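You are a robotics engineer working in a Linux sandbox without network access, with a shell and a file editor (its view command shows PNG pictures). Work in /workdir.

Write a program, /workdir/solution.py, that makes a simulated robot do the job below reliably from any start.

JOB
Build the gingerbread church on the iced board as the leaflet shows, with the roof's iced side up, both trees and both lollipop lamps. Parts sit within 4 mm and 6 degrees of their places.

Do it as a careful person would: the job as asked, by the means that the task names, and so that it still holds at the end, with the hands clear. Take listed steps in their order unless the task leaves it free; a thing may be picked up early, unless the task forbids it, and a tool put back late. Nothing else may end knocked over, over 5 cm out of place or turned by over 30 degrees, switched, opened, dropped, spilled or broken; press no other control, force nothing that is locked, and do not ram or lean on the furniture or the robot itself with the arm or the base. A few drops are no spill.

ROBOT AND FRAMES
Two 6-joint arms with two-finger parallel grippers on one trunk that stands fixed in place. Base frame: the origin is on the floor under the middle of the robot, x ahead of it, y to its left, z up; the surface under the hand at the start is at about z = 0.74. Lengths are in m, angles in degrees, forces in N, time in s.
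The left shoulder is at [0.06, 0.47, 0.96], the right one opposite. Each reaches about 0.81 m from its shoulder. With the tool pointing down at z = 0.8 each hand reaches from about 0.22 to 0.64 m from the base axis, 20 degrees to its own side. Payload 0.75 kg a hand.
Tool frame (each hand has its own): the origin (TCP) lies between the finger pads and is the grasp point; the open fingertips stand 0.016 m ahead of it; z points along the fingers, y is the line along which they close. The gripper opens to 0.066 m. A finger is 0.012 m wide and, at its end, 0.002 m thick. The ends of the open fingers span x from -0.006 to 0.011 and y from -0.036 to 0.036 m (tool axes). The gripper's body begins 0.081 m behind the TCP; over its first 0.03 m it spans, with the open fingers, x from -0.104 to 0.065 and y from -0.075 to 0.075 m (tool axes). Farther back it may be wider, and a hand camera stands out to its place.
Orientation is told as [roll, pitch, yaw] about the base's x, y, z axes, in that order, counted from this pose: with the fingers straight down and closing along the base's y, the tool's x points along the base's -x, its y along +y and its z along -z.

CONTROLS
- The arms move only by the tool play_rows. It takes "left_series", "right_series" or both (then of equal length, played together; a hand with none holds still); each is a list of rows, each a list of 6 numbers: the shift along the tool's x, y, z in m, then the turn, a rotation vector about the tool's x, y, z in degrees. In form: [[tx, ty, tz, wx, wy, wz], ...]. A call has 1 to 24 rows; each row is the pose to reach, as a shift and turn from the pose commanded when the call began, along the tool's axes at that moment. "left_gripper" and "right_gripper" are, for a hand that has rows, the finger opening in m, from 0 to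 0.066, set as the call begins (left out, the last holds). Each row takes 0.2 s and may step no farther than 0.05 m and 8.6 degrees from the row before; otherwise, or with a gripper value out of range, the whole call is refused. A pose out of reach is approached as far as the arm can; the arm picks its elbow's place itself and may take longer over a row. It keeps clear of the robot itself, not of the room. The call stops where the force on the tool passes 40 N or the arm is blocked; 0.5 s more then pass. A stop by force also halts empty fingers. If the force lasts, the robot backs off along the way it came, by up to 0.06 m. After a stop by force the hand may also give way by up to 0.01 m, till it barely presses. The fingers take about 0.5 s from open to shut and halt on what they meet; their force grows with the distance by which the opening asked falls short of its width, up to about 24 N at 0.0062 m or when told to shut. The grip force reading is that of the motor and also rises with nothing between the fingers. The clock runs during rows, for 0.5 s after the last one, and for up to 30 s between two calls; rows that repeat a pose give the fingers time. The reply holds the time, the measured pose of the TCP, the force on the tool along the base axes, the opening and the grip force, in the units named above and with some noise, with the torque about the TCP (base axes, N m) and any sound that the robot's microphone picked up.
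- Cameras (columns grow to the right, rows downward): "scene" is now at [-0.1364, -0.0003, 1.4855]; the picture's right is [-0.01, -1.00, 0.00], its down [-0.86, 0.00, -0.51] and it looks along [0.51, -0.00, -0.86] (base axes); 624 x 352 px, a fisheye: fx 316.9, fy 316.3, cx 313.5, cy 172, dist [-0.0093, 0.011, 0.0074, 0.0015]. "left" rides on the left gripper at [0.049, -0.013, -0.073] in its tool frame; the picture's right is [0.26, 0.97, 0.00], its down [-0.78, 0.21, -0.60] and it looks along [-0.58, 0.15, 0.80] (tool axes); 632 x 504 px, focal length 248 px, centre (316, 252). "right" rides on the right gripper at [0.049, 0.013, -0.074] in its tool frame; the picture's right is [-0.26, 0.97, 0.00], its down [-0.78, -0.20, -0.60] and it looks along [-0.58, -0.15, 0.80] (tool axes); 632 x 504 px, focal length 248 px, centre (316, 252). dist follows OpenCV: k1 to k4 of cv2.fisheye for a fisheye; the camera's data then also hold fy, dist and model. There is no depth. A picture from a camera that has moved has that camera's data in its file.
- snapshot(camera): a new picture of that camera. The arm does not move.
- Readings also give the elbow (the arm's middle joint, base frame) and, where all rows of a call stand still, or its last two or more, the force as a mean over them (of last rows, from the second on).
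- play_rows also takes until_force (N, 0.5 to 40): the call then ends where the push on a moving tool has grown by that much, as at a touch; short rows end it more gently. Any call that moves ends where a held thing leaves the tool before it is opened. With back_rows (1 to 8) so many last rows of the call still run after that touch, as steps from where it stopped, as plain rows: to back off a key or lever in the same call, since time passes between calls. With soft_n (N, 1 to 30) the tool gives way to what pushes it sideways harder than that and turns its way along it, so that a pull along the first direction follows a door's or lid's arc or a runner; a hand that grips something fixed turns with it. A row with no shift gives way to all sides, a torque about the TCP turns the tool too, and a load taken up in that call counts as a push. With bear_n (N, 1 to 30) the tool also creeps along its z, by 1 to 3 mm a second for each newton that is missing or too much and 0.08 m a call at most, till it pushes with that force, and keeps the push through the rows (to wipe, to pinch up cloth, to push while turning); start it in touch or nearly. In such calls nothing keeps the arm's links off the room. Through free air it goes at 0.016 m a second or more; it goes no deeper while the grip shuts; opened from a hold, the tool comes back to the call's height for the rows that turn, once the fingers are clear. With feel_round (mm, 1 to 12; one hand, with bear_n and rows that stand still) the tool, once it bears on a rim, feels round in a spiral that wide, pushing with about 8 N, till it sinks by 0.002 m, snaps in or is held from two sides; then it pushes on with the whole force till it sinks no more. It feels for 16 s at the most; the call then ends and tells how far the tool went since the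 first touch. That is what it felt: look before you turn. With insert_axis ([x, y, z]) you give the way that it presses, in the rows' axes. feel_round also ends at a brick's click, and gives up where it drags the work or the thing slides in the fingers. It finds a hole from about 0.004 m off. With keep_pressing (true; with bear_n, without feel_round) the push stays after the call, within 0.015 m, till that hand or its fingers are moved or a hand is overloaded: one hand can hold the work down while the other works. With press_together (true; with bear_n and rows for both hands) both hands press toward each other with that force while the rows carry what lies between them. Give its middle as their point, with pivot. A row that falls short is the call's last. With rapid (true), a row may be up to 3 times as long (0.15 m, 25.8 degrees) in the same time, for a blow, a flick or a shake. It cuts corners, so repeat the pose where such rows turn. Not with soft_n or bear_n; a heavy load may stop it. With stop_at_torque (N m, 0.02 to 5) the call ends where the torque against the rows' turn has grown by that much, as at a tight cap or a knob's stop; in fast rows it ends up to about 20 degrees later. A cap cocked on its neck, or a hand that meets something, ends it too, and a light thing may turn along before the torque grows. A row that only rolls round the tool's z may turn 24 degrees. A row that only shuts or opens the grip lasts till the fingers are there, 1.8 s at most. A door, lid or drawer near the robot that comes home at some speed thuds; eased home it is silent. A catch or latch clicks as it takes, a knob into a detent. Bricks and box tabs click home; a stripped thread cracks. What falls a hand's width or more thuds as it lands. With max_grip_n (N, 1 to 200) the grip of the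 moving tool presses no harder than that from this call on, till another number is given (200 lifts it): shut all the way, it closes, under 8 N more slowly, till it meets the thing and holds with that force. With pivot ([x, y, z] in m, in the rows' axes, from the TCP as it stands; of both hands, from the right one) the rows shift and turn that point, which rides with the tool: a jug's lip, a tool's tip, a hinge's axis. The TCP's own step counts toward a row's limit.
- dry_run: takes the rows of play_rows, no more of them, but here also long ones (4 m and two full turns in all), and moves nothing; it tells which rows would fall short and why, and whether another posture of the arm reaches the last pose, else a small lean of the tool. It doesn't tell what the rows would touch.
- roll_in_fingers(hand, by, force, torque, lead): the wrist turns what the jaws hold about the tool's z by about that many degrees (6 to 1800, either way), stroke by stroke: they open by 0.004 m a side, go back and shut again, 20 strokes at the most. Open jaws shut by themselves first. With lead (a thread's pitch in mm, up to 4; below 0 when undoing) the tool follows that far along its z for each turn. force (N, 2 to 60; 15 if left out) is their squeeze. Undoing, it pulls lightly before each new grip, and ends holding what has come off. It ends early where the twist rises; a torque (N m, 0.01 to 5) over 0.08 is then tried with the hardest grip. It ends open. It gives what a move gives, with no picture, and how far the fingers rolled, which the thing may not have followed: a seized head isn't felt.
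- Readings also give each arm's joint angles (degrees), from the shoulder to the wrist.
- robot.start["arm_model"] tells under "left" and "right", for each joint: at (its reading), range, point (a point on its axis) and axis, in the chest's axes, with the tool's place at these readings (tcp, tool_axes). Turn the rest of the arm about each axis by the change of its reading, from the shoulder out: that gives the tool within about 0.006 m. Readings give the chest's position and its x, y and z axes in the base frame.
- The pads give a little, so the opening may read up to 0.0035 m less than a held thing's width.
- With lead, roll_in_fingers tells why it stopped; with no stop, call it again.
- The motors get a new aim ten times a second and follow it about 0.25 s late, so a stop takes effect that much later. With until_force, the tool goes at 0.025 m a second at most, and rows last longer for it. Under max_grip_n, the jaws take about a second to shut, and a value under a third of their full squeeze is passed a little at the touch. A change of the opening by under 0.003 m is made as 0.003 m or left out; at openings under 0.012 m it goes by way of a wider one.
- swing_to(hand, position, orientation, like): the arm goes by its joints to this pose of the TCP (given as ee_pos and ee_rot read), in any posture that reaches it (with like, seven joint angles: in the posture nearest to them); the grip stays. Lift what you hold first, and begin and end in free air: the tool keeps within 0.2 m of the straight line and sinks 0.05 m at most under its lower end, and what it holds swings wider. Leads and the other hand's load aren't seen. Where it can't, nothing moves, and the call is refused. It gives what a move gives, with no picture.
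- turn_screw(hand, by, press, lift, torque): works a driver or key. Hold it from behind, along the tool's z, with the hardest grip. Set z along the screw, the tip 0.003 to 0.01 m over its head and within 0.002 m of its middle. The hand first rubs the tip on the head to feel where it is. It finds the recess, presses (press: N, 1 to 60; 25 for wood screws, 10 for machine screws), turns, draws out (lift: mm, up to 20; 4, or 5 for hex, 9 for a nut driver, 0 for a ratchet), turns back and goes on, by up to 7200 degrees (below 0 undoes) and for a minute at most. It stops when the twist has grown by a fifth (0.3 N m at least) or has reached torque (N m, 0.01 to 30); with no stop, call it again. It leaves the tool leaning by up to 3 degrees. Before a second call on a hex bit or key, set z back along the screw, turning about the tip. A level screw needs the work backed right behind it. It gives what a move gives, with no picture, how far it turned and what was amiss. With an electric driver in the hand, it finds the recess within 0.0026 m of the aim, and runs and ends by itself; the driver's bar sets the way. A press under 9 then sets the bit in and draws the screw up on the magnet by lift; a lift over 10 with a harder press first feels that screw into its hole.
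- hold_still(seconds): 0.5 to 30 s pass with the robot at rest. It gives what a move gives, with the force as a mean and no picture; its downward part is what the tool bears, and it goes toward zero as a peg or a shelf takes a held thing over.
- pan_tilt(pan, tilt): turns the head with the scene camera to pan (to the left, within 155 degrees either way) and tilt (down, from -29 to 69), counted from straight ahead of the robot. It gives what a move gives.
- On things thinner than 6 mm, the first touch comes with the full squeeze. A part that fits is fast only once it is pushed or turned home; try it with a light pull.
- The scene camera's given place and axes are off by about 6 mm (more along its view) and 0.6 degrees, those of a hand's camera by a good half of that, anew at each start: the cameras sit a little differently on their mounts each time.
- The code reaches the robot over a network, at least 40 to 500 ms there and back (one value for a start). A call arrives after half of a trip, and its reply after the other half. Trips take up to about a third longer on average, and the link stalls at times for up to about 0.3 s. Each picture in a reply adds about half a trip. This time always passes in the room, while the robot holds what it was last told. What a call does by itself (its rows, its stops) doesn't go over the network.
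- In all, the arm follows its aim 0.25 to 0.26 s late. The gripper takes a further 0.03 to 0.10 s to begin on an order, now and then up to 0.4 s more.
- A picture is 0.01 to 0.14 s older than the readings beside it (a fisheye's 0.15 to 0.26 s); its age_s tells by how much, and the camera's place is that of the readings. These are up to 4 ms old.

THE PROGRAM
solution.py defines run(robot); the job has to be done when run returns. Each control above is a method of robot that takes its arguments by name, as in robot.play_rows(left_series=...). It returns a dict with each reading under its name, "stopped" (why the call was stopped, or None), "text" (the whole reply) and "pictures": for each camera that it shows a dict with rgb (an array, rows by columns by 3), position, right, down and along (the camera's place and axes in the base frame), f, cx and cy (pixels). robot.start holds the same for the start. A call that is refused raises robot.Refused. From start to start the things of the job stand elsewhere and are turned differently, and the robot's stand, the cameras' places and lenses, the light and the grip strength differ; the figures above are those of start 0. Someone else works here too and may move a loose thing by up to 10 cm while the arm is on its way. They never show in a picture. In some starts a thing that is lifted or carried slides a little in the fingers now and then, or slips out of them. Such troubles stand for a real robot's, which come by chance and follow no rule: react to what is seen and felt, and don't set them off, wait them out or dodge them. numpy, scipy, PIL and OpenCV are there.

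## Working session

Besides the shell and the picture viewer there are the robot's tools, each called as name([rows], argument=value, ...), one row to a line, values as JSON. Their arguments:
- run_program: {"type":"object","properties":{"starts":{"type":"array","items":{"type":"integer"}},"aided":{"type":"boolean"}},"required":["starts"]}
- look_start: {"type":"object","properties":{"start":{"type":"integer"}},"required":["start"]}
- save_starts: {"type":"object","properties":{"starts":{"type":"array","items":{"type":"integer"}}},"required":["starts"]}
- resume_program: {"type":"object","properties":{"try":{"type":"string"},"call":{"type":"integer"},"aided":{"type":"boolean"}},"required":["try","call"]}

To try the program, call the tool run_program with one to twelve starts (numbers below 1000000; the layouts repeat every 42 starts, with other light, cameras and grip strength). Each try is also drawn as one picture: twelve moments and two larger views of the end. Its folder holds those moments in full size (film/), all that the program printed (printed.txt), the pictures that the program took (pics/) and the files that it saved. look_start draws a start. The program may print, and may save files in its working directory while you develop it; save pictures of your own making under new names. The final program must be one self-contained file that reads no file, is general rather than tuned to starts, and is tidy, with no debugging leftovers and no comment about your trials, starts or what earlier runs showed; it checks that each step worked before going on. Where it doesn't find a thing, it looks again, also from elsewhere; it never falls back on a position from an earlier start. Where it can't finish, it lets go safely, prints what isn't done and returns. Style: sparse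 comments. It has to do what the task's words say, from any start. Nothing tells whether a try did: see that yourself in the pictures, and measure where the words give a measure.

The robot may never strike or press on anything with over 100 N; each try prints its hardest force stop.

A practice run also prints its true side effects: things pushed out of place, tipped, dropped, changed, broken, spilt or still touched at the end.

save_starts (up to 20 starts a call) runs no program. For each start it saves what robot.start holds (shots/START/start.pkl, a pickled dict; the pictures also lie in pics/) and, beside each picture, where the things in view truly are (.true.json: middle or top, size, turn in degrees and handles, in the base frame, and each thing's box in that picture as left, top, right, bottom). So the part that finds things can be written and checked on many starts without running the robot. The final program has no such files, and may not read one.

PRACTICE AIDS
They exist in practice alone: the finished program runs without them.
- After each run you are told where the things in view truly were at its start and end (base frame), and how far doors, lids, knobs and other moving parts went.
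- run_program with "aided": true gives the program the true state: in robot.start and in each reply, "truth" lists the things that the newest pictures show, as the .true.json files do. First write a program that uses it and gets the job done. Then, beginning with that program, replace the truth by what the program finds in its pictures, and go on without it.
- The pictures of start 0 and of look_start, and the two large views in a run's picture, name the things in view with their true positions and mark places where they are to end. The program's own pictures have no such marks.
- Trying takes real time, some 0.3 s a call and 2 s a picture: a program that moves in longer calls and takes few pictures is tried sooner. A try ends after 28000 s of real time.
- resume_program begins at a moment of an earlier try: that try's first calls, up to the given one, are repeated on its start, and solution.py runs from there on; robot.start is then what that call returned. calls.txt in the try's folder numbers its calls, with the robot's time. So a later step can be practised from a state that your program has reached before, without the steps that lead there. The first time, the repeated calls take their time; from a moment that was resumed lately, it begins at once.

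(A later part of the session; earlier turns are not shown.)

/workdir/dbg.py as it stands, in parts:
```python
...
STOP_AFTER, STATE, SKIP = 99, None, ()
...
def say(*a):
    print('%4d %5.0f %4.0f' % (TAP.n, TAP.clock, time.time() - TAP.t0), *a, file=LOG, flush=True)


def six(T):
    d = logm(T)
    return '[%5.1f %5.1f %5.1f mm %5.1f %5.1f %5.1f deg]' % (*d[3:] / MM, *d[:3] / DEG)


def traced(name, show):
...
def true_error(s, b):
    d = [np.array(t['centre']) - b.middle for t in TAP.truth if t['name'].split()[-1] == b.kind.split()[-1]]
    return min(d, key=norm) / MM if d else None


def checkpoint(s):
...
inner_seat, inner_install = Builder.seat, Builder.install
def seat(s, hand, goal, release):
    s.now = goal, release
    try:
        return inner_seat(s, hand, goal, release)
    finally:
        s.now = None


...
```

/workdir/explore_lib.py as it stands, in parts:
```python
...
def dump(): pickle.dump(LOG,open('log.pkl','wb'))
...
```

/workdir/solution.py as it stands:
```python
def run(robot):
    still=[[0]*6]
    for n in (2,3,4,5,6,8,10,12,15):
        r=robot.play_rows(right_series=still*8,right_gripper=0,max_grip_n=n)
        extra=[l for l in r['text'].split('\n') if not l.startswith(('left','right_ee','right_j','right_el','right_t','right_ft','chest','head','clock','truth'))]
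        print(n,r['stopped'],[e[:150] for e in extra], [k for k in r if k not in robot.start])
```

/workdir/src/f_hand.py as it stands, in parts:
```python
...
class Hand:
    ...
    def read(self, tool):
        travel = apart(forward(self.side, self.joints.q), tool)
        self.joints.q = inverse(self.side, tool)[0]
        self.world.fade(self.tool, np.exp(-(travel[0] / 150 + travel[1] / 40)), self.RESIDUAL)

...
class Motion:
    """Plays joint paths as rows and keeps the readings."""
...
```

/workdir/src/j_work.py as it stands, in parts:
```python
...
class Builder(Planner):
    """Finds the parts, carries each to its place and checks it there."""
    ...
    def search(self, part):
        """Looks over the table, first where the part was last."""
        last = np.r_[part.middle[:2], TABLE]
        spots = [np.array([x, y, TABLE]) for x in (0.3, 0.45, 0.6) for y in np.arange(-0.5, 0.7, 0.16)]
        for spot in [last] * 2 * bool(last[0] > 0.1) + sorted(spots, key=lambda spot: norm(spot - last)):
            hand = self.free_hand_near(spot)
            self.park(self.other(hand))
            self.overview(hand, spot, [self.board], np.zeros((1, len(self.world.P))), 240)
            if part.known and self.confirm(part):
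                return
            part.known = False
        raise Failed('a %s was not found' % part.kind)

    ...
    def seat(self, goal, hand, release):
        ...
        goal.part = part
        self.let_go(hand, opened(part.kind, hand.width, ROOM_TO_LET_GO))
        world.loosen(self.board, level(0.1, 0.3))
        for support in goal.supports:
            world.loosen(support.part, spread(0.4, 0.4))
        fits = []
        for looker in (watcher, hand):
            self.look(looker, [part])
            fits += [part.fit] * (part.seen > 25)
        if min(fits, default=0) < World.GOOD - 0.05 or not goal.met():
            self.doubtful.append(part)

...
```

```bash
cd /workdir && cat dbg.py mk.py fake.py dev.py lg.sh sh.py
```

```text
import pickle, time, traceback, base64, zlib, sys
LOG = open('log.txt', 'w')
STOP_AFTER, STATE, SKIP = 99, None, ()
#OPTIONS
np.set_printoptions(suppress=True, linewidth=220, precision=2)


class Tap:
    def __init__(s, robot):
        s.robot, s.start, s.Refused, s.n, s.truth, s.clock, s.t0 = robot, robot.start, robot.Refused, 0, [], 0, time.time()

    def __getattr__(s, name):
        def call(**k):
            s.n += 1
            r = getattr(s.robot, name)(**k)
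            s.truth, s.clock = r.get('truth', s.truth) if name == 'snapshot' else s.truth, r.get('clock', s.clock)
            if r['stopped'] or 'sound' in r or 'out of reach' in r['text']:
                say('!!', name, r['stopped'], r.get('sound'), r['text'][:160].replace('\n', ' | '))
            return r
        return call


def say(*a):
    print('%4d %5.0f %4.0f' % (TAP.n, TAP.clock, time.time() - TAP.t0), *a, file=LOG, flush=True)


def six(T):
    d = logm(T)
    return '[%5.1f %5.1f %5.1f mm %5.1f %5.1f %5.1f deg]' % (*d[3:] / MM, *d[:3] / DEG)


def traced(name, show):
    inner = getattr(Builder, name)

    def outer(s, *a, **k):
        t = time.time()
        try:
            r = inner(s, *a, **k)
        except Failed as e:
            say('FAILED in', name, e)
            raise
        text = show(s, r, *a, **k)
        if text:
            say(name, text, '(%.1fs)' % (time.time() - t) if time.time() - t > 4 else '')
        return r
    setattr(Builder, name, outer)


def show_look(s, picture, hand, *a, **k):
    seen = [b for b in s.things if b.seen]
    found = s.world.outlines(picture, hand.camera, seen, 3)
    im = cv2.resize(np.clip(picture.rgb, 0, 255).astype(np.uint8), None, fx=2, fy=2, interpolation=cv2.INTER_CUBIC)
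    for o in found.values():
        for p, w in zip(o.pixels, o.match(np.zeros(len(o.hue)), 0.9)[1]):
            cv2.circle(im, tuple(((p * 2 + .5) * 16).round().astype(int)), 14, (0, 255, 255) if w > .4 else (255, 0, 255), -1, cv2.LINE_AA, 4)
    cv2.imwrite('v%04d.jpg' % TAP.n, im[::-1, ::-1, ::-1], [cv2.IMWRITE_JPEG_QUALITY, 80])
    short = lambda b: ''.join(w[:2] for w in b.kind.split()) + str(s.things.index(b))
    return hand.side[0] + ' ' + ' '.join('%s:%.0f/%d' % (short(b), 100 * b.fit, b.seen) for b in seen)


def true_error(s, b):
    d = [np.array(t['centre']) - b.middle for t in TAP.truth if t['name'].split()[-1] == b.kind.split()[-1]]
    return min(d, key=norm) / MM if d else None


def checkpoint(s):
    W, ix = s.world, lambda b: None if b is None else s.world.bodies.index(b)
    state = dict(n=TAP.n, P=W.P, bodies=[(ix(b.parent), b.local, b.known) for b in W.bodies], parts=[ix(g.part) for g in s.goals],
                 hands=[({k: v for k, v in vars(h).items() if isinstance(v, (np.ndarray, int, float))}, ix(h.held), h.joints.q) for h in s.hands],
                 own={k: v for k, v in vars(s).items() if k in ('gains', 'leaflet_anchor', 'surveyed')},
                 start={**{k: v for k, v in TAP.start.items() if '_ee_' in k}, 'pictures': {c: {**p, 'rgb': p['rgb'].shape} if not isinstance(p['rgb'], tuple) else p for c, p in TAP.start['pictures'].items()}})
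    for p in state['start']['pictures'].values():
        p['rgb'] = p['rgb'] if isinstance(p['rgb'], tuple) else p['rgb'].shape
    pickle.dump(state, open('state%04d.pkl' % TAP.n, 'wb'))
    say('checkpoint', TAP.n)


def restore(s, state):
    W = s.world
    W.P, TAP.n = state['P'], state['n']
    for b, (parent, local, known) in zip(W.bodies, state['bodies']):
        b.parent, b.local, b.known = None if parent is None else W.bodies[parent], local, known
    for g, k in zip(s.goals, state['parts']):
        g.part = None if k is None else W.bodies[k]
    for h, (values, held, q) in zip(s.hands, state['hands']):
        vars(h).update(values)
        h.held, h.joints.q = None if held is None else W.bodies[held], q
    vars(s).update(state['own'])


def show_line(s, ok, hand, T, *a, **k):
    e = pose((hand.tool.pose @ inv(T))[:3, :3], (hand.tool.pose - T)[:3, 3])
    extra = ''
    if hand.held and getattr(s, 'now', None):
        goal, release = s.now
        want = goal.target(s.board, 0)
        got = hand.held.pose @ inv(release)
        B = s.board.pose
        extra = 'part ' + six(pose(B[:3, :3].T @ got[:3, :3] @ want[:3, :3].T @ B[:3, :3], B[:3, :3].T @ (got - want)[:3, 3]))
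    return '%s off %s f %s %s' % (hand.side[0], six(e), np.array(s.reply[hand.side + '_ft_force']), extra)


inner_seat, inner_install = Builder.seat, Builder.install


def seat(s, hand, goal, release):
    s.now = goal, release
    try:
        return inner_seat(s, hand, goal, release)
    finally:
        s.now = None


def install(s, goal):
    k = s.goals.index(goal)
    if k >= STOP_AFTER:
        raise SystemExit
    if k in SKIP or (goal.part and STATE and not getattr(s, 'resumed', False)):
        return
    s.resumed = True
    checkpoint(s)
    say('=====', k, goal.kind)
    inner_install(s, goal)
    if goal.part:
        say('placed', k, goal.kind, six(inv(goal.at) @ goal.part.local), 'true-est', true_error(s, goal.part))


Builder.seat, Builder.install = seat, install
traced('look', show_look)
traced('line', show_line)
traced('grip', lambda s, r, hand, opening, *a, **k: '%s %s -> %.1f' % (hand.side[0], opening, hand.opening))
traced('hunt', lambda s, r, b, *a, **k: '%s %s %.2f %s %s' % (b.kind, b.middle.round(3) * 1000, b.fit, b.pose[:3, 2], true_error(s, b)) if r else '')
traced('plan', lambda s, r, part, goal: ' > '.join('%s %s dir %s' % (h.side[0], (G[:3, 3] / MM).round(0), G[:3, 2]) for h, G, w, at in r[0]) + ' release ' + six(r[1]))
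traced('take', lambda s, r, hand, part, G, w: '%s %s' % (part.kind, six(inv(G) @ inv(part.local))))
traced('survey', lambda s, r: ' '.join('\n   %s %s %s' % (h.side, h.joints.local / DEG, six(inv(h.mount) @ h.camera.local)) for h in s.hands) + ' '.join('\n   %s %s %s' % (b.kind, b.known, b.middle.round(4) * 1000) for b in [s.board] + s.parts[-4:]))
traced('uncertainty', lambda s, r, e: '%.2f' % r)
traced('draw_board_near', lambda s, r: '%s %.1f' % (s.board.pose[:3, 3] * 1000, heading(s.board.pose)))


def run(robot):
    global TAP
    TAP = Tap(robot)
    state = STATE and pickle.loads(zlib.decompress(base64.b64decode(STATE)))
    if state:
        TAP.start = {**state['start'], 'pictures': {c: {**p, 'rgb': np.zeros(p['rgb'], np.uint8)} for c, p in state['start']['pictures'].items()}}
    builder = Builder(TAP)
    try:
        if state:
            restore(builder, state)
            builder.survey = builder.draw_board_near = lambda: None
        builder.build()
    except SystemExit:
        pass
    except Exception:
        say(traceback.format_exc())
        print(traceback.format_exc()[-600:])
    say('end', [h.joints.local / DEG for h in builder.hands])
    print('calls', TAP.n, 'real %.0f s' % (time.time() - TAP.t0), 'cpu %.0f' % time.process_time())
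"""mk.py [stop=N] [state=runs/X/stateNNNN.pkl] [skip=1,2] [extra=file]: builds solution.py with the debug layer."""
import glob,sys,base64,zlib
o=dict(a.split('=') for a in sys.argv[1:]);t=''
if 'stop' in o: t+='STOP_AFTER = %s\n'%o['stop']
if 'skip' in o: t+='SKIP = (%s,)\n'%o['skip']
if 'state' in o: t+='STATE = %r\n'%base64.b64encode(zlib.compress(open(o['state'],'rb').read())).decode()
src=''.join(open(f).read() for f in sorted(glob.glob('/workdir/src/*.py')))+'\n\n'+open('/workdir/dbg.py').read().replace('#OPTIONS\n',t)
if 'extra' in o: src+='\n\n'+open(o['extra']).read()
open('/workdir/solution.py','w').write(src);compile(src,'solution.py','exec')
"""Kinematic stand-in for the robot, with vision replaced by the truth: tests planning only."""
from dev import *
import warnings;warnings.simplefilter("ignore")
class Fake:
    class Refused(Exception): pass
    def __init__(s,n):
        s.start=start(n);s.T={d:read_tool(s.start,d) for d in SIDES};s.open={d:.066 for d in SIDES};s.calls=0;s.rows=0;s.width=6
    def reply(s):
        r={'stopped':None,'text':''};s.calls+=1
        for d in SIDES:
            r[d+'_ee_pos']=s.T[d][:3,3].tolist();r[d+'_ee_rot']=Rotation.from_matrix((s.T[d]@DOWN)[:3,:3]).as_euler('xyz',degrees=True).tolist();r[d+'_opening']=s.open[d]
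        return r
    def pan_tilt(s,**k): return s.reply()
    def swing_to(s,hand,position,orientation):
        s.T[hand]=pose(Rotation.from_euler('xyz',orientation,degrees=True).as_matrix(),position)@DOWN;return s.reply()
    def play_rows(s,**k):
        for d in SIDES:
            if d+'_series' in k:
                R=np.array(k[d+'_series']);P=[EYE]+[expm(np.r_[r[3:]*DEG,r[:3]]) for r in R];s.rows+=len(R)
                for a,b in zip(P,P[1:]):
                    mm,dg=apart(a,b);assert mm<50 and dg<8.6,(mm,dg)
                s.T[d]=s.T[d]@P[-1]
                if d+'_gripper' in k: s.open[d]=k[d+'_gripper'] or (s.width-2)*MM
        return s.reply()
LAY=pickle.load(open('tmp/loose.pkl','rb')) if os.path.exists('tmp/loose.pkl') else {}
class Dry(Builder):
    def __init__(s,n):
        super().__init__(Fake(n));s.n=n;s.notes=[];s.looks=0
        for h in s.hands: h.lead[:]=0;h.learn=lambda *a:None
    def survey(s):
        L=true_layout(s.n)
        for h in s.hands: s.anchor(h,s.home(h))
        for b in [s.board]+s.trays: s.world.attach(b,None,L[b.kind],level(.3,1))
        for b in s.parts: b.known=b.parent is not None
        for b,T in zip(s.parts[-4:],loose_poses(s.n,L)): s.world.attach(b,None,T,level(1,1))
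        s.leaflet_anchor=s.trays[0].pose;s.surveyed=True
    def look(s,hand,suspects=()):
        s.looks+=1
        for b in s.things: b.fit,b.seen=.8,100
        return True
    def watch(s,hand,focus,bodies,error,distances=(140,270),suspects=(),**limits):
        v=s.viewpoints(hand,focus,distances,3,**limits)
        if not any(s.travel(hand,q,66) for q in v): s.notes.append('noview')
        s.world.P*=1e-3
        return s.look(hand)
    def close_on(s,hand,body,G,width): s.robot.width=width;super().close_on(hand,body,G,width)
    def plan(s,part,goal):
        t=time.time();holds,rel=super().plan(part,goal)
        if part.parent not in [h.tool for h in s.hands]: s.notes.append(''.join(h[0].side[0].upper() for h in holds)+('(%.0f)'%(time.time()-t) if time.time()-t>5 else ''))
        return holds,rel
def rest(kind,R,xy,z0):
    T=R.copy();T[:3,3]=np.r_[xy,z0-apply(R,SHAPES[kind].corners)[:,2].min()];return T
def loose_poses(n,L):
    out=[L['right tray']@shift(-230,-20,6),L['right tray']@shift(-230,-110,0)];rng=np.random.default_rng(n)
    if n%42 in (11,18,20,28,41): out[1]=L['right tray']@rest('spire',turn('z',rng.uniform(0,360))@turn('y',99),[-.23,-.11],0)
    lol=LAY[n%42][:2];out+=lol
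    for x in (-145,-210)[:2-len(lol)]: out.append(L['left tray']@shift(x,0,0))
    return out
if __name__=='__main__':
    for n in map(int,sys.argv[1:]):
        t=time.time();B=Dry(n);B.survey();x0=B.board.pose[0,3]
        try:
            B.draw_board_near()
            for g in B.goals: B.tidy_up();B.install(g)
        except Failed as e: B.notes.append('FAILED '+str(e))
        print(n,'bx %.3f->%.3f by %.2f'%(x0,B.board.pose[0,3],B.board.pose[1,3]),' '.join(B.notes),'calls',B.robot.calls,'rows',B.robot.rows,'%.0fs'%(time.time()-t),flush=True)
import sys,pickle,time,glob,os
os.environ['OMP_NUM_THREADS']='1'
for f in sorted(glob.glob('/workdir/src/*.py')): exec(compile(open(f).read(),f,'exec'))
from tools import snaps,save,grid,label,log,start,truth,load
np.set_printoptions(suppress=True,linewidth=200,precision=2)
def draw(pic,found,scale=1,flip=True):
    im=cv2.resize(np.clip(pic.rgb,0,255).astype(np.uint8),None,fx=scale,fy=scale,interpolation=cv2.INTER_CUBIC)
    for o in found.values():
        for p,ww in zip(o.pixels,getattr(o,'weight',np.ones(len(o.pixels)))): cv2.circle(im,tuple((((p+.5)*scale-.5)*16).round().astype(int)),int(6*scale),(0,255,255) if ww>.4 else (255,0,255),-1,cv2.LINE_AA,4)
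    return np.ascontiguousarray(im[::-1,::-1]) if flip else im
def true_layout(s):
    t=truth(s);g=lambda n:[x for x in t if x['name']==n]
    nv=sorted(g('nave wall'),key=lambda x:x['centre'][1])[0];tw=sorted(g('tower wall'),key=lambda x:-x['centre'][1]);b=g('iced cake board')[0]
    d=np.array(tw[0]['centre'])-tw[3]['centre'];yaw=np.arctan2(-d[0],d[1])/DEG
    P=lambda c,y:shift(c[0]*1e3,c[1]*1e3,748)@turn('z',y)
    return {'left tray':P(nv['centre'],nv['yaw']),'right tray':P(tw[0]['centre'],yaw),'board':shift(z=2)@P(b['centre'],b['yaw'])}
#!/bin/bash
# lg.sh RUN from to : compact log
awk -v a=${2:-0} -v b=${3:-99999} '$1>=a && $1<=b' runs/$1*/log.txt | sed -E 's/ +/ /g; s/ (bo0|letr1|ritr2):[0-9]+\/[0-9]+//2g; s/^ ?([0-9]+) [0-9]+ [0-9]+/\1/; s/\[ /[/g' | cut -c1-${W:-170}
import sys,glob
from tools import *
run=glob.glob('runs/%s*'%sys.argv[1])[0];sc=float(sys.argv[2]);n=int(sys.argv[3])
ims=[]
for a in sys.argv[4:]:
    a,*crop=a.split(':')
    f=(glob.glob(f'{run}/v{int(a):04d}.jpg') if a.isdigit() else glob.glob(f'{run}/**/{a}*',recursive=True))[0];im=load(f)
    if '/pics/' in f and 'scene' not in f: im=im[::-1,::-1]
    if crop: x,y,w,h=map(int,crop[0].split(','));im=im[y:y+h,x:x+w]
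    ims.append(label(cv2.resize(np.ascontiguousarray(im),None,fx=sc,fy=sc,interpolation=cv2.INTER_AREA if sc<1 else cv2.INTER_CUBIC),a))
save('tmp/a.png',grid(ims,n))
```

```bash
cd /workdir && python3 - <<'E'
s=open('dbg.py').read()
old=s[s.index("def seat(s, hand, goal, release):"):s.index("Builder.seat, Builder.install = seat, install")]
new='''def seat(s, goal, hand, release):
    s.now = goal, release
    try:
        return inner_seat(s, goal, hand, release)
    finally:
        s.now = None


def install(s, goal):
    k = ALL_GOALS.index(goal)
    if k >= STOP_AFTER:
        raise SystemExit
    checkpoint(s)
    say('=====', k, goal.kind)
    inner_install(s, goal)
    if goal.part:
        say('placed', k, goal.kind, six(inv(goal.at) @ goal.part.local), 'true-est', true_error(s, goal.part))


'''
s=s.replace(old,new)
s=s.replace("parts=[ix(g.part) for g in s.goals]","parts=[ix(g.part) for g in ALL_GOALS]").replace("for g, k in zip(s.goals, state['parts'])","for g, k in zip(ALL_GOALS, state['parts'])")
s=s.replace("    global TAP\n","    global TAP, ALL_GOALS\n").replace("    builder = Builder(TAP)\n","    builder = Builder(TAP)\n    ALL_GOALS = list(builder.goals)\n    builder.goals = [g for k, g in enumerate(ALL_GOALS) if k not in SKIP]\n")
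s=s.replace("traced('uncertainty'","""traced('confirm', lambda s, r, b, *a, **k: '%s %s true-est %s' % (b.kind, r, true_error(s, b)))
traced('lose', lambda s, r, b: b.kind)
traced('search', lambda s, r, b: b.kind)
traced('measure_held', lambda s, r, hand, *a, **k: '%s in hand %s true-est %s' % (hand.held.kind, six(inv(hand.held.local)), true_error(s, hand.held)))
traced('carry', lambda s, r, *a: '')
traced('close_on', lambda s, r, *a: '')
traced('uncertainty'""")
s=s.replace("def run(robot):","""inner_follow, MOVES = Motion.follow, []


def follow(s, hand, path, *a, **k):
    q0 = hand.joints.q.copy()
    inner_follow(s, hand, path, *a, **k)
    MOVES.append((TAP.n, hand.side, q0, np.array(path) - hand.joints.local, hand.command.copy(), hand.joints.q.copy(), hand.held and hand.held.kind))


Motion.follow = follow


def run(robot):""")
s=s.replace("    say('end',","    pickle.dump(MOVES, open('moves.pkl', 'wb'))\n    say('end',")
open('dbg.py','w').write(s)
E
(timeout 550 python3 fake.py 0 1 2 3 4 5 6 > tmp/f1.txt 2>&1 & timeout 550 python3 fake.py 12 18 11 20 19 27 28 > tmp/f2.txt 2>&1; wait); cat tmp/f1.txt tmp/f2.txt
```

```text
0 bx 0.511->0.390 by 0.04 L L L L RL RL RL RL L L R L(7) R R R R L L R R calls 452 rows 4984 54s
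1 bx 0.439->0.350 by 0.12 L L L L RL RL RL RL L L L L(10) R R R R L FAILED no way to carry the lollipop calls 405 rows 4422 45s
2 bx 0.505->0.388 by 0.03 L LR L L R RL RL R L L R L R R R R L L R R calls 434 rows 4647 43s
3 bx 0.405->0.350 by 0.03 L L L L R RL RL RL L L R L(6) R R R R FAILED no way to carry the lollipop calls 354 rows 3836 40s
4 bx 0.512->0.392 by 0.08 L L L L RL RL RL RL L L L L(7) R R R R L LRL R R calls 492 rows 5467 55s
5 bx 0.360->0.360 by 0.14 L L L L R R R R L L R L(5) R R L RL FAILED no way to carry the lollipop calls 332 rows 3605 34s
6 bx 0.502->0.432 by 0.04 L LR L L RL RL RL RL L LR RL L R R R R FAILED no way to carry the lollipop calls 413 rows 4526 36s
12 bx 0.405->0.350 by 0.13 L L L L RL RL FAILED no free way for the right arm calls 136 rows 1420 19s
18 bx 0.386->0.350 by 0.13 L L L L R R RL RL L L L L(7) RL RL LRL FAILED no way to carry the lower tree half calls 381 rows 4194 47s
11 bx 0.517->0.388 by -0.06 L LR LR L R R R R L LR R L R R R R L L R R calls 433 rows 4716 49s
20 bx 0.453->0.377 by 0.11 L L L L R R RL RL L noview L L L(6) R RL R RL L FAILED no way to carry the lollipop calls 398 rows 4353 45s
19 bx 0.421->0.350 by 0.12 L L L L R R RL RL L L L L(9) R RL L FAILED no way to carry the lower tree half calls 346 rows 3854 48s
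27 bx 0.460->0.432 by 0.08 L L L L R R RL RL L L R L(6) R R RL RL LRL L RL RL calls 511 rows 5610 51s
28 bx 0.489->0.350 by 0.03 L L L L R RL RL RL L L R L(5) R R R R LR FAILED no way to carry the lollipop calls 412 rows 4679 40s
```

```bash
cd /workdir && python3 mk.py && (nohup python3 fake.py 7 8 9 10 13 14 15 16 17 21 22 23 24 25 26 29 30 31 32 33 34 35 36 37 38 39 40 41 > tmp/f3.txt 2>&1 &)
```

```text
(no output)
```

run_program(starts=[0], aided=true)

```text
start 0: the program ran to its end; ended at 100 s after 47 calls; force stops 0; side effects: none; picture: runs/023_start0/film.png
truly, at the start (base frame, m): iced cake board middle [0.511, 0.036, 0.751], turned -91.0 degrees; gingerbread gable middle [0.56, 0.43, 0.804], turned 0.0 degrees; nave wall middle [0.56, 0.296, 0.781], turned 0.0 degrees; roof panel middle [0.39, 0.43, 0.785], turned 0.0 degrees; tower wall middle [0.594, -0.174, 0.81], turned 2.0 degrees; tower wall middle [0.598, -0.308, 0.81], turned 2.0 degrees; cookie tree half middle [0.479, -0.178, 0.779], turned 2.0 degrees; cookie tree half middle [0.483, -0.312, 0.785], turned 2.0 degrees; lollipop middle [0.306, 0.5, 0.746], turned 135.0 degrees; gingerbread gable middle [0.56, 0.364, 0.804], turned 0.0 degrees; nave wall middle [0.56, 0.23, 0.781], turned 0.0 degrees; roof panel middle [0.39, 0.364, 0.785], turned 0.0 degrees; tower wall middle [0.596, -0.24, 0.81], turned 2.0 degrees; tower wall middle [0.6, -0.374, 0.81], turned 2.0 degrees; cookie tree half middle [0.481, -0.244, 0.779], turned 2.0 degrees; cookie tree half middle [0.486, -0.378, 0.785], turned 2.0 degrees
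truly, at the end (base frame, m): iced cake board middle [0.406, 0.047, 0.751], turned -83.0 degrees; gingerbread gable middle [0.56, 0.43, 0.804], turned 0.0 degrees; nave wall middle [0.56, 0.296, 0.781], turned 0.0 degrees; roof panel middle [0.39, 0.43, 0.785], turned 0.0 degrees; tower wall middle [0.594, -0.174, 0.81], turned 2.0 degrees; tower wall middle [0.598, -0.308, 0.81], turned 2.0 degrees; cookie tree half middle [0.479, -0.178, 0.779], turned 2.0 degrees; cookie tree half middle [0.483, -0.312, 0.785], turned 2.0 degrees; lollipop middle [0.306, 0.5, 0.746], turned 135.0 degrees; gingerbread gable middle [0.56, 0.364, 0.804], turned 0.0 degrees; roof panel middle [0.39, 0.364, 0.785], turned 0.0 degrees; tower wall middle [0.596, -0.24, 0.81], turned 2.0 degrees; tower wall middle [0.6, -0.374, 0.81], turned 2.0 degrees; cookie tree half middle [0.481, -0.244, 0.779], turned 2.0 degrees; cookie tree half middle [0.486, -0.378, 0.785], turned 2.0 degrees; peppermint stick middle [0.39, 0.295, 0.762], turned 0.0 degrees
Traceback (most recent call last):
  File "solution.py", line 1946, in run
    builder.build()
    ~~~~~~~~~~~~~^^
  File "solution.py", line 1760, in build
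    self.draw_board_near()
    ~~~~~~~~~~~~~~~~~~~~^^
  File "solution.py", line 1816, in outer
    r = inner(s, *a, **k)
  File "solution.py", line 1606, in draw_board_near
    self.doubtful += [board] * (board.fit < World.GOOD)
                     ~~~~~~~~^~~~~~~~~~~~~~~~~~~~~~~~~~
TypeError: can't multiply sequence by non-int of type 'numpy.bool'

calls 47 real 61 s cpu 27
```

```bash
cd /workdir && sed -i 's/self.doubtful += \[board\] \* (board.fit < World.GOOD)/if board.fit < World.GOOD:\n                self.doubtful.append(board)/' src/j_work.py && sed -i 's/fits += \[part.fit\] \* (part.seen > 25)/fits += [part.fit] if part.seen > 25 else []/; s/\[last\] \* 2 \* bool(last\[0\] > 0.1)/([last, last] if last[0] > 0.1 else [])/' src/j_work.py && grep -n "\] \* (" src/*.py; ./lg.sh 023 0 100; python3 mk.py
```

```text
src/h_sight.py:176:        return np.r_[levers, np.ones(3) / MM][:, None] * (adjoint(inv(frame)) @ J)
src/j_work.py:113:        self.look(hand, [body] * (self.other(hand).held is not body))
src/j_work.py:206:                    self.look(looker, [part] * (looker is watcher))
10 look l letr1:68/166 nawa3:66/96 nawa4:76/157 ga5:82/184 ga6:80/212 ropa7:66/115 ropa8:70/108 caca9:74/87 
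12 look l bo0:68/52 nawa3:78/114 nawa4:81/153 ga5:85/60 ropa7:63/225 ropa8:83/194 caca9:72/126 
14 look l letr1:64/166 nawa4:80/86 ga5:80/160 ga6:81/195 ropa7:81/180 ropa8:69/197 caca9:66/48 
14 hunt lollipop [305. 507. 745.] 0.81 [0.66 0.75 0.1 ] [1.02 -6.57 1.12] 
14 hunt lollipop [365. 471. 743.] 0.73 [0.8 0.59 0.02] [-58.6 29.19 2.9 ] 
16 look l bo0:68/525 nawa3:79/163 nawa4:78/51 
16 hunt cap [392. -174. 755.] 0.81 [0. 0.02 1. ] None 
18 look l bo0:71/610 nawa3:84/195 ca19:74/126 
20 look l bo0:72/547 nawa3:79/207 nawa4:79/71 lotrha14:79/32 ca19:79/110 
23 look r ritr2:61/287 lotowa10:74/197 lotowa11:72/251 uptowa12:78/175 uptowa13:69/98 lotrha14:65/38 lotrha15:79/103 uptrha16:68/93 uptrha17:73/77 ca19:71/217 
25 look r ritr2:68/288 lotowa10:74/125 lotowa11:80/252 uptowa12:74/199 lotrha14:76/95 lotrha15:71/92 uptrha16:65/83 ca19:75/146 
27 look r ritr2:68/256 lotowa10:80/16 uptowa12:80/137 uptowa13:78/253 lotrha14:78/91 lotrha15:75/91 uptrha16:78/48 uptrha17:75/79 cr18:55/40 ca19:74/133 
27 hunt spire [383. -302. 789.] 0.77 [-0. 0. 1.] None 
29 look r bo0:67/550 nawa3:75/142 
31 look r bo0:62/721 nawa3:82/122 
33 look r bo0:67/610 nawa3:80/225 
35 survey 
38 look l bo0:65/271 
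39 grip l 34 -> 34.0 
40 line l off [-1.1 -0.6 1.1 mm -0.2 0.0 -0.2 deg] f [-1.1 0.2 1.9] 
41 line l off [0.5 0.7 -1.0 mm 0.0 -0.0 0.2 deg] f [-2.2 2.4 1.3] 
42 grip l 0 -> 17.3 
43 line l off [5.0 -0.1 0.1 mm -0.4 -0.3 0.3 deg] f [5.6 -5.1 -3.4] 
45 grip l 40 -> 40.5 
46 line l off [-1.2 1.6 -2.1 mm 0.4 0.1 0.2 deg] f [0.6 -0.2 -3.9] 
47 look l bo0:66/260 
47 Traceback (most recent call last):
47 end [array([-1.31, 0.46, -0.62, 4.75, 0.1 , 0.14]), array([0.92, 0.11, -0.26, -0.97, -2.47, -7.49])]
```

run_program(starts=[0], aided=true)

```text
start 0: the program ran to its end; ended at 457 s after 161 calls; force stops 0; side effects: church gable is still touched; picture: runs/024_start0/film.png
truly, at the start (base frame, m): iced cake board middle [0.511, 0.036, 0.751], turned -91.0 degrees; gingerbread gable middle [0.56, 0.43, 0.804], turned 0.0 degrees; nave wall middle [0.56, 0.296, 0.781], turned 0.0 degrees; roof panel middle [0.39, 0.43, 0.785], turned 0.0 degrees; tower wall middle [0.594, -0.174, 0.81], turned 2.0 degrees; tower wall middle [0.598, -0.308, 0.81], turned 2.0 degrees; cookie tree half middle [0.479, -0.178, 0.779], turned 2.0 degrees; cookie tree half middle [0.483, -0.312, 0.785], turned 2.0 degrees; lollipop middle [0.306, 0.5, 0.746], turned 135.0 degrees; gingerbread gable middle [0.56, 0.364, 0.804], turned 0.0 degrees; nave wall middle [0.56, 0.23, 0.781], turned 0.0 degrees; roof panel middle [0.39, 0.364, 0.785], turned 0.0 degrees; tower wall middle [0.596, -0.24, 0.81], turned 2.0 degrees; tower wall middle [0.6, -0.374, 0.81], turned 2.0 degrees; cookie tree half middle [0.481, -0.244, 0.779], turned 2.0 degrees; cookie tree half middle [0.486, -0.378, 0.785], turned 2.0 degrees
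truly, at the end (base frame, m): iced cake board middle [0.398, 0.047, 0.751], turned -84.0 degrees; gingerbread gable middle [0.56, 0.43, 0.804], turned 0.0 degrees; nave wall middle [0.56, 0.296, 0.781], turned 0.0 degrees; roof panel middle [0.39, 0.43, 0.785], turned 0.0 degrees; tower wall middle [0.594, -0.174, 0.81], turned 2.0 degrees; tower wall middle [0.598, -0.308, 0.81], turned 2.0 degrees; cookie tree half middle [0.479, -0.178, 0.779], turned 2.0 degrees; cookie tree half middle [0.483, -0.312, 0.785], turned 2.0 degrees; lollipop middle [0.306, 0.5, 0.746], turned 135.0 degrees; gingerbread gable middle [0.363, 0.439, 1.029], turned -1.0 degrees; nave wall middle [0.56, 0.23, 0.781], turned 0.0 degrees; roof panel middle [0.39, 0.364, 0.785], turned 0.0 degrees; tower wall middle [0.596, -0.24, 0.81], turned 2.0 degrees; tower wall middle [0.6, -0.374, 0.81], turned 2.0 degrees; cookie tree half middle [0.481, -0.244, 0.779], turned 2.0 degrees; cookie tree half middle [0.486, -0.378, 0.785], turned 2.0 degrees
Trying again: things do not look as expected around the held gable
Trying again: things do not look as expected around the held gable
Trying again: things do not look as expected around the held gable
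Traceback (most recent call last):
  File "solution.py", line 1947, in run
    builder.build()
    ~~~~~~~~~~~~~^^
  File "solution.py", line 1770, in build
    raise Failed('the %s could not be put in its place' % goal.kind)
<run_path>.Failed: the gable could not be put in its place

calls 161 real 301 s cpu 115
```

```bash
cd /workdir && ./lg.sh 024 47 100; cat tmp/f3.txt
```

```text
47 look l bo0:66/262 
49 draw_board_near [404.56 55.53 750.18] -82.8 (13.3s)
49 checkpoint 49
49 ===== 0 gable
49 plan l [3. 0. 99.] dir [-0. -0. -1.] release [0.0 0.0 0.0 mm -0.0 -0.0 180.0 deg] 
51 look l letr1:70/164 nawa3:77/100 nawa4:80/122 ga5:83/209 ga6:83/233 
52 grip l 22 -> 22.1 
53 line l off [0.5 0.1 0.7 mm -0.1 -0.1 0.0 deg] f [0.5 0.3 1.4] 
54 line l off [-0.0 0.0 -2.0 mm 0.0 0.1 0.0 deg] f [0.7 -0.2 2.4] 
55 grip l 0 -> 4.5 
55 take gable [0.2 0.0 2.2 mm 0.0 0.2 0.0 deg] (4.3s)
56 line l off [-2.2 0.4 -6.5 mm 0.1 0.9 0.3 deg] f [1.7 -0.6 -3.7] 
56 plan l [3. 0. 97.] dir [-0. -0. -1.] release [0.0 0.0 0.0 mm 0.0 0.0 180.0 deg] 
59 look l bo0:57/378 ga5:61/127 lotrha14:79/13 ca19:71/79 
63 look r bo0:53/412 nawa3:63/27 ga5:55/312 lotowa10:18/275 lotrha14:11/145 ca19:33/88 
63 uncertainty 0.66 
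63 measure_held gable in hand [6.4 -0.2 98.5 mm 1.4 -177.7 -0.1 deg] true-est [-8.53 -5.77 0.94] (9.2s)
66 plan l [6. -0. 99.] dir [-0.04 0. -1. ] release [0.0 0.0 0.0 mm 0.0 0.0 180.0 deg] 
68 look l bo0:55/360 ga5:69/134 lotrha14:78/14 ca19:71/77 
70 look r bo0:8/424 ga5:16/303 lotowa10:11/44 lotrha14:4/95 ca19:4/67 
72 look r bo0:8/407 ga5:14/230 lotowa10:10/20 lotrha14:5/152 ca19:5/107 
74 look r bo0:7/346 ga5:19/268 ca19:2/82 
74 FAILED in measure_held things do not look as expected around the held gable
74 FAILED in carry things do not look as expected around the held gable
80 look r bo0:54/693 lotrha14:3/150 ca19:3/161 
80 uncertainty 2.59 
82 look r bo0:36/696 nawa3:14/64 lotowa10:6/260 lotowa11:54/71 ca19:4/140 
84 look r bo0:18/707 nawa3:14/87 lotowa10:6/105 lotrha14:7/41 lotrha15:2/38 uptrha16:35/33 ca19:5/206 
85 confirm board False true-est [-37.04 31.46 -0.03] (16.2s)
89 look r bo0:33/656 nawa3:12/201 
91 look r bo0:20/563 nawa3:18/169 
93 look r bo0:53/522 ca19:1/124 
93 uncertainty 0.95 
94 confirm board False true-est [-31.67 25.95 -0.29] (16.2s)
94 checkpoint 94
94 ===== 0 gable
94 plan l [5. -0. 99.] dir [-0.04 -0. -1. ] release [0.0 0.0 0.0 mm 0.0 0.0 180.0 deg] 
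97 look l bo0:63/425 ga5:68/131 lotrha14:80/71 ca19:69/60 
99 look r bo0:9/322 ga5:9/318 lotrha14:3/93 lotrha15:6/88 ca19:5/166 
7 bx 0.405->0.350 by 0.13 L L L L RL RL RL RL L L L L(6) L RL R R L noview L R R calls 471 rows 5201 50s
8 bx 0.497->0.392 by 0.04 L L L L RL RL RL RL L L R L R R R R L L R R calls 449 rows 4986 37s
9 bx 0.420->0.350 by 0.02 L L L L R R RL R L L R L(5) R RL R R LRL L R R calls 454 rows 4911 49s
10 bx 0.474->0.379 by 0.14 L L L L RL RL RL RL L L L L L RL R R FAILED no way to carry the lollipop calls 400 rows 4450 38s
13 bx 0.462->0.390 by 0.03 L LR L L R RL RL RL L L R L R R R R L L R R calls 445 rows 4887 42s
14 bx 0.459->0.350 by -0.02 L LR L L R R R R L L R L(5) R R R R FAILED no way to carry the lollipop calls 329 rows 3609 33s
15 bx 0.435->0.350 by 0.08 L L L L RL RL RL RL L L L L(7) R R R R L FAILED no way to carry the lollipop calls 397 rows 4408 46s
16 bx 0.422->0.350 by -0.06 L LR LR L R R R R L L R L(7) R R R R FAILED no way to carry the lollipop calls 337 rows 3645 48s
17 bx 0.423->0.350 by 0.23 L L L L L L RL RL L L L L(9) L L L R LRL FAILED no way to carry the lollipop calls 399 rows 4393 57s
```

```bash
cd /workdir && ./lg.sh 024 0 47 | grep -v "^4[0-9]" ; python3 sh.py 024 0.62 2 59 63 70 33
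```

```text
10 look l letr1:67/163 nawa3:68/98 nawa4:81/149 ga5:83/188 ga6:78/208 ropa7:68/116 ropa8:72/110 caca9:74/85 
12 look l letr1:70/246 nawa3:80/170 nawa4:79/26 ga5:78/124 ga6:83/272 ropa7:69/199 ropa8:71/148 caca9:75/124 
14 look l letr1:57/180 nawa3:79/233 nawa4:79/210 ga5:76/150 ga6:81/29 ropa7:78/160 ropa8:63/198 caca9:68/71 
14 hunt lollipop [305. 510. 745.] 0.81 [0.65 0.75 0.09] [1.17 -10.3 0.85] 
14 hunt lollipop [364. 474. 746.] 0.76 [0.8 0.59 0.01] [-57.51 26.5 -0.33] 
16 look l bo0:68/635 lotrha14:75/81 
16 hunt spire [387. -304. 786.] 0.81 [-0.01 -0.01 1. ] None 
18 look l bo0:70/644 lotrha14:80/102 lotrha15:74/88 
18 hunt cap [392. -170. 757.] 0.69 [0.01 0. 1. ] None 
20 look l bo0:63/684 nawa3:86/90 lotowa10:84/195 lotowa11:84/47 ca19:75/144 
24 look r ritr2:22/251 lotowa11:13/30 uptowa12:29/185 uptowa13:52/145 lotrha14:10/131 lotrha15:18/117 uptrha16:22/93 uptrha17:13/79 
26 look r ritr2:28/303 lotowa11:40/10 uptowa12:26/166 uptowa13:16/279 lotrha14:9/127 lotrha15:34/99 uptrha16:13/62 uptrha17:7/85 cr18:19/85 ca19:7/182 sp20:3/95 
28 look r ritr2:29/201 uptowa13:13/259 lotrha14:12/126 lotrha15:7/54 uptrha17:34/84 cr18:15/66 ca19:5/127 sp20:4/83 
30 look r bo0:9/750 nawa3:28/108 lotowa10:8/393 lotowa11:63/218 uptowa12:8/73 ca19:6/137 
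32 look r bo0:9/731 nawa3:31/207 lotowa10:7/131 lotrha14:7/71 lotrha15:40/34 ca19:5/45 
34 look r bo0:7/643 nawa3:12/214 lotowa10:7/303 ca19:9/163 
35 survey 
38 look l bo0:66/244 
39 grip l 34 -> 34.0 Traceback (most recent call last):
  File "/workdir/sh.py", line 7, in <module>
    f=(glob.glob(f'{run}/v{int(a):04d}.jpg') if a.isdigit() else glob.glob(f'{run}/**/{a}*',recursive=True))[0];im=load(f)
      ~~~~~~~~~~~~~~~~~~~~~~~~~~~~~~~~~~~~~~~~~~~~~~~~~~~~~~~~~~~~~~~~~~~~~~~~~~~~~~~~~~~~~~~~~~~~~~~~~~~~~~^^^
IndexError: list index out of range
```

View /workdir/tmp/a.png

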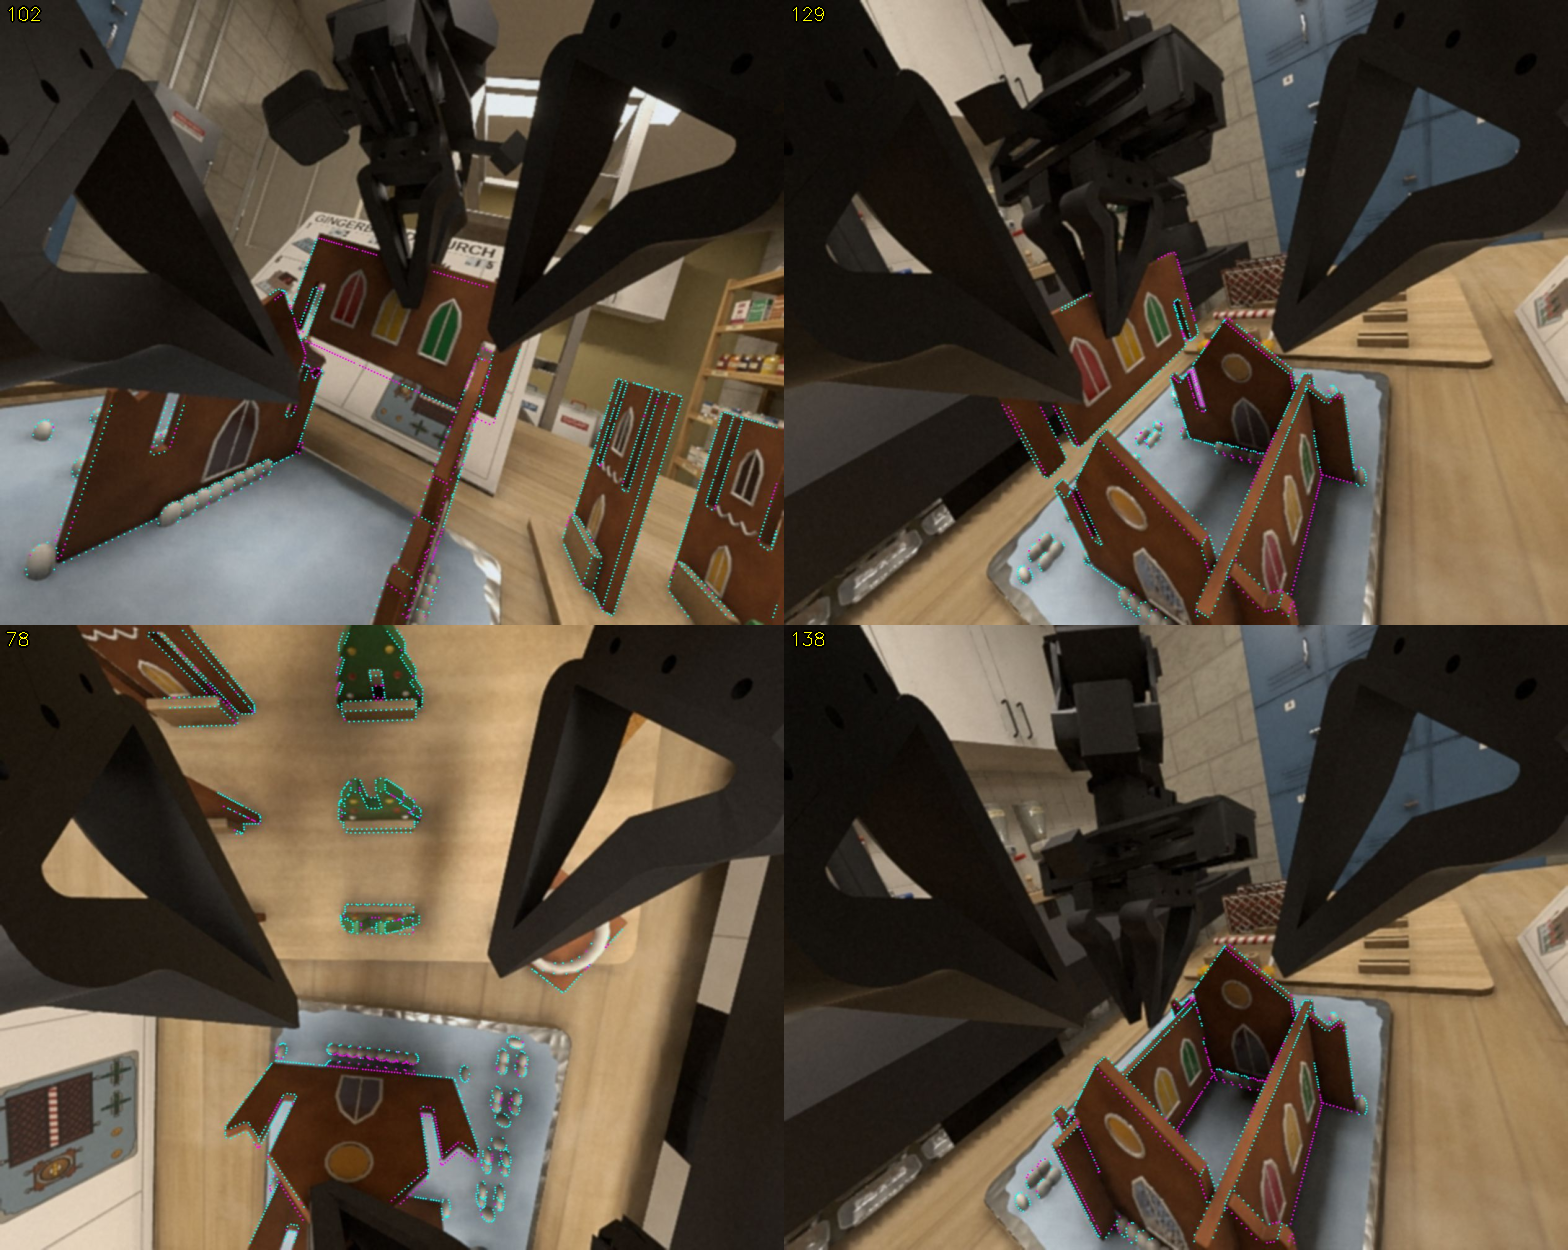

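```bash
cd /workdir && python3 sh.py 024 0.62 2 24 26; ls runs/024*/ runs/024*/pics | head -40; cat tools.py
```

```text
runs/024_start0/:
calls.txt
film
film.png
log.txt
moves.pkl
pics
printed.txt
solution.py
state0049.pkl
state0094.pkl
state0106.pkl
state0135.pkl
v0010.jpg
v0012.jpg
v0014.jpg
v0016.jpg
v0018.jpg
v0020.jpg
v0024.jpg
v0026.jpg
v0028.jpg
v0030.jpg
v0032.jpg
v0034.jpg
v0038.jpg
v0047.jpg
v0051.jpg
v0059.jpg
v0063.jpg
v0068.jpg
v0070.jpg
v0072.jpg
v0074.jpg
v0080.jpg
v0082.jpg
v0084.jpg
v0089.jpg
v0091.jpg
v0093.jpg
import json,pickle,numpy as np,cv2
def truth(s):
    th={}
    for c in ['scene','left','right']:
        for t in json.load(open(f'shots/{s}/pics/000_{c}.true.json'))['things']:
            th[(t['name'],tuple(t['centre']))]=t
    return [th[k] for k in sorted(th)]
def start(s): return pickle.load(open(f'shots/{s}/start.pkl','rb'))
def save(name,rgb): cv2.imwrite(name,np.ascontiguousarray(rgb[...,::-1]))
def grid(ims,n):
    h=max(i.shape[0] for i in ims);w=max(i.shape[1] for i in ims)
    rows=(len(ims)+n-1)//n
    o=np.zeros((rows*h,n*w,3),np.uint8)
    for k,i in enumerate(ims):
        o[k//n*h:k//n*h+i.shape[0],k%n*w:k%n*w+i.shape[1]]=i
    return o
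def label(im,t):
    im=np.ascontiguousarray(im).copy();cv2.putText(im,str(t),(5,20),0,0.6,(0,0,0),3);cv2.putText(im,str(t),(5,20),0,0.6,(255,255,0),1);return im
def load(f): return cv2.imread(f)[...,::-1]
def sheet(files,out,n=3,rot=True,scale=1):
    ims=[]
    for f in files:
        im=load(f)
        if rot and 'scene' not in f: im=im[::-1,::-1]
        if scale!=1: im=cv2.resize(np.ascontiguousarray(im),None,fx=scale,fy=scale,interpolation=cv2.INTER_CUBIC)
        ims.append(label(im,f.split('/')[-1]))
    save(out,grid(ims,n))
def log(run): return pickle.load(open(f'runs/{run}/log.pkl','rb'))
def snaps(run): return [(e[1],e[2],e[3]['pictures'][e[1]],e[3]) for e in log(run) if e[0]=='snap']
def show(S,ids,out,n=3,scale=1):
    save(out,grid([label(cv2.resize(np.ascontiguousarray(S[i][2]['rgb'][::-1,::-1]),None,fx=scale,fy=scale,interpolation=cv2.INTER_CUBIC),f'{i} {S[i][1]}') for i in ids],n))
```

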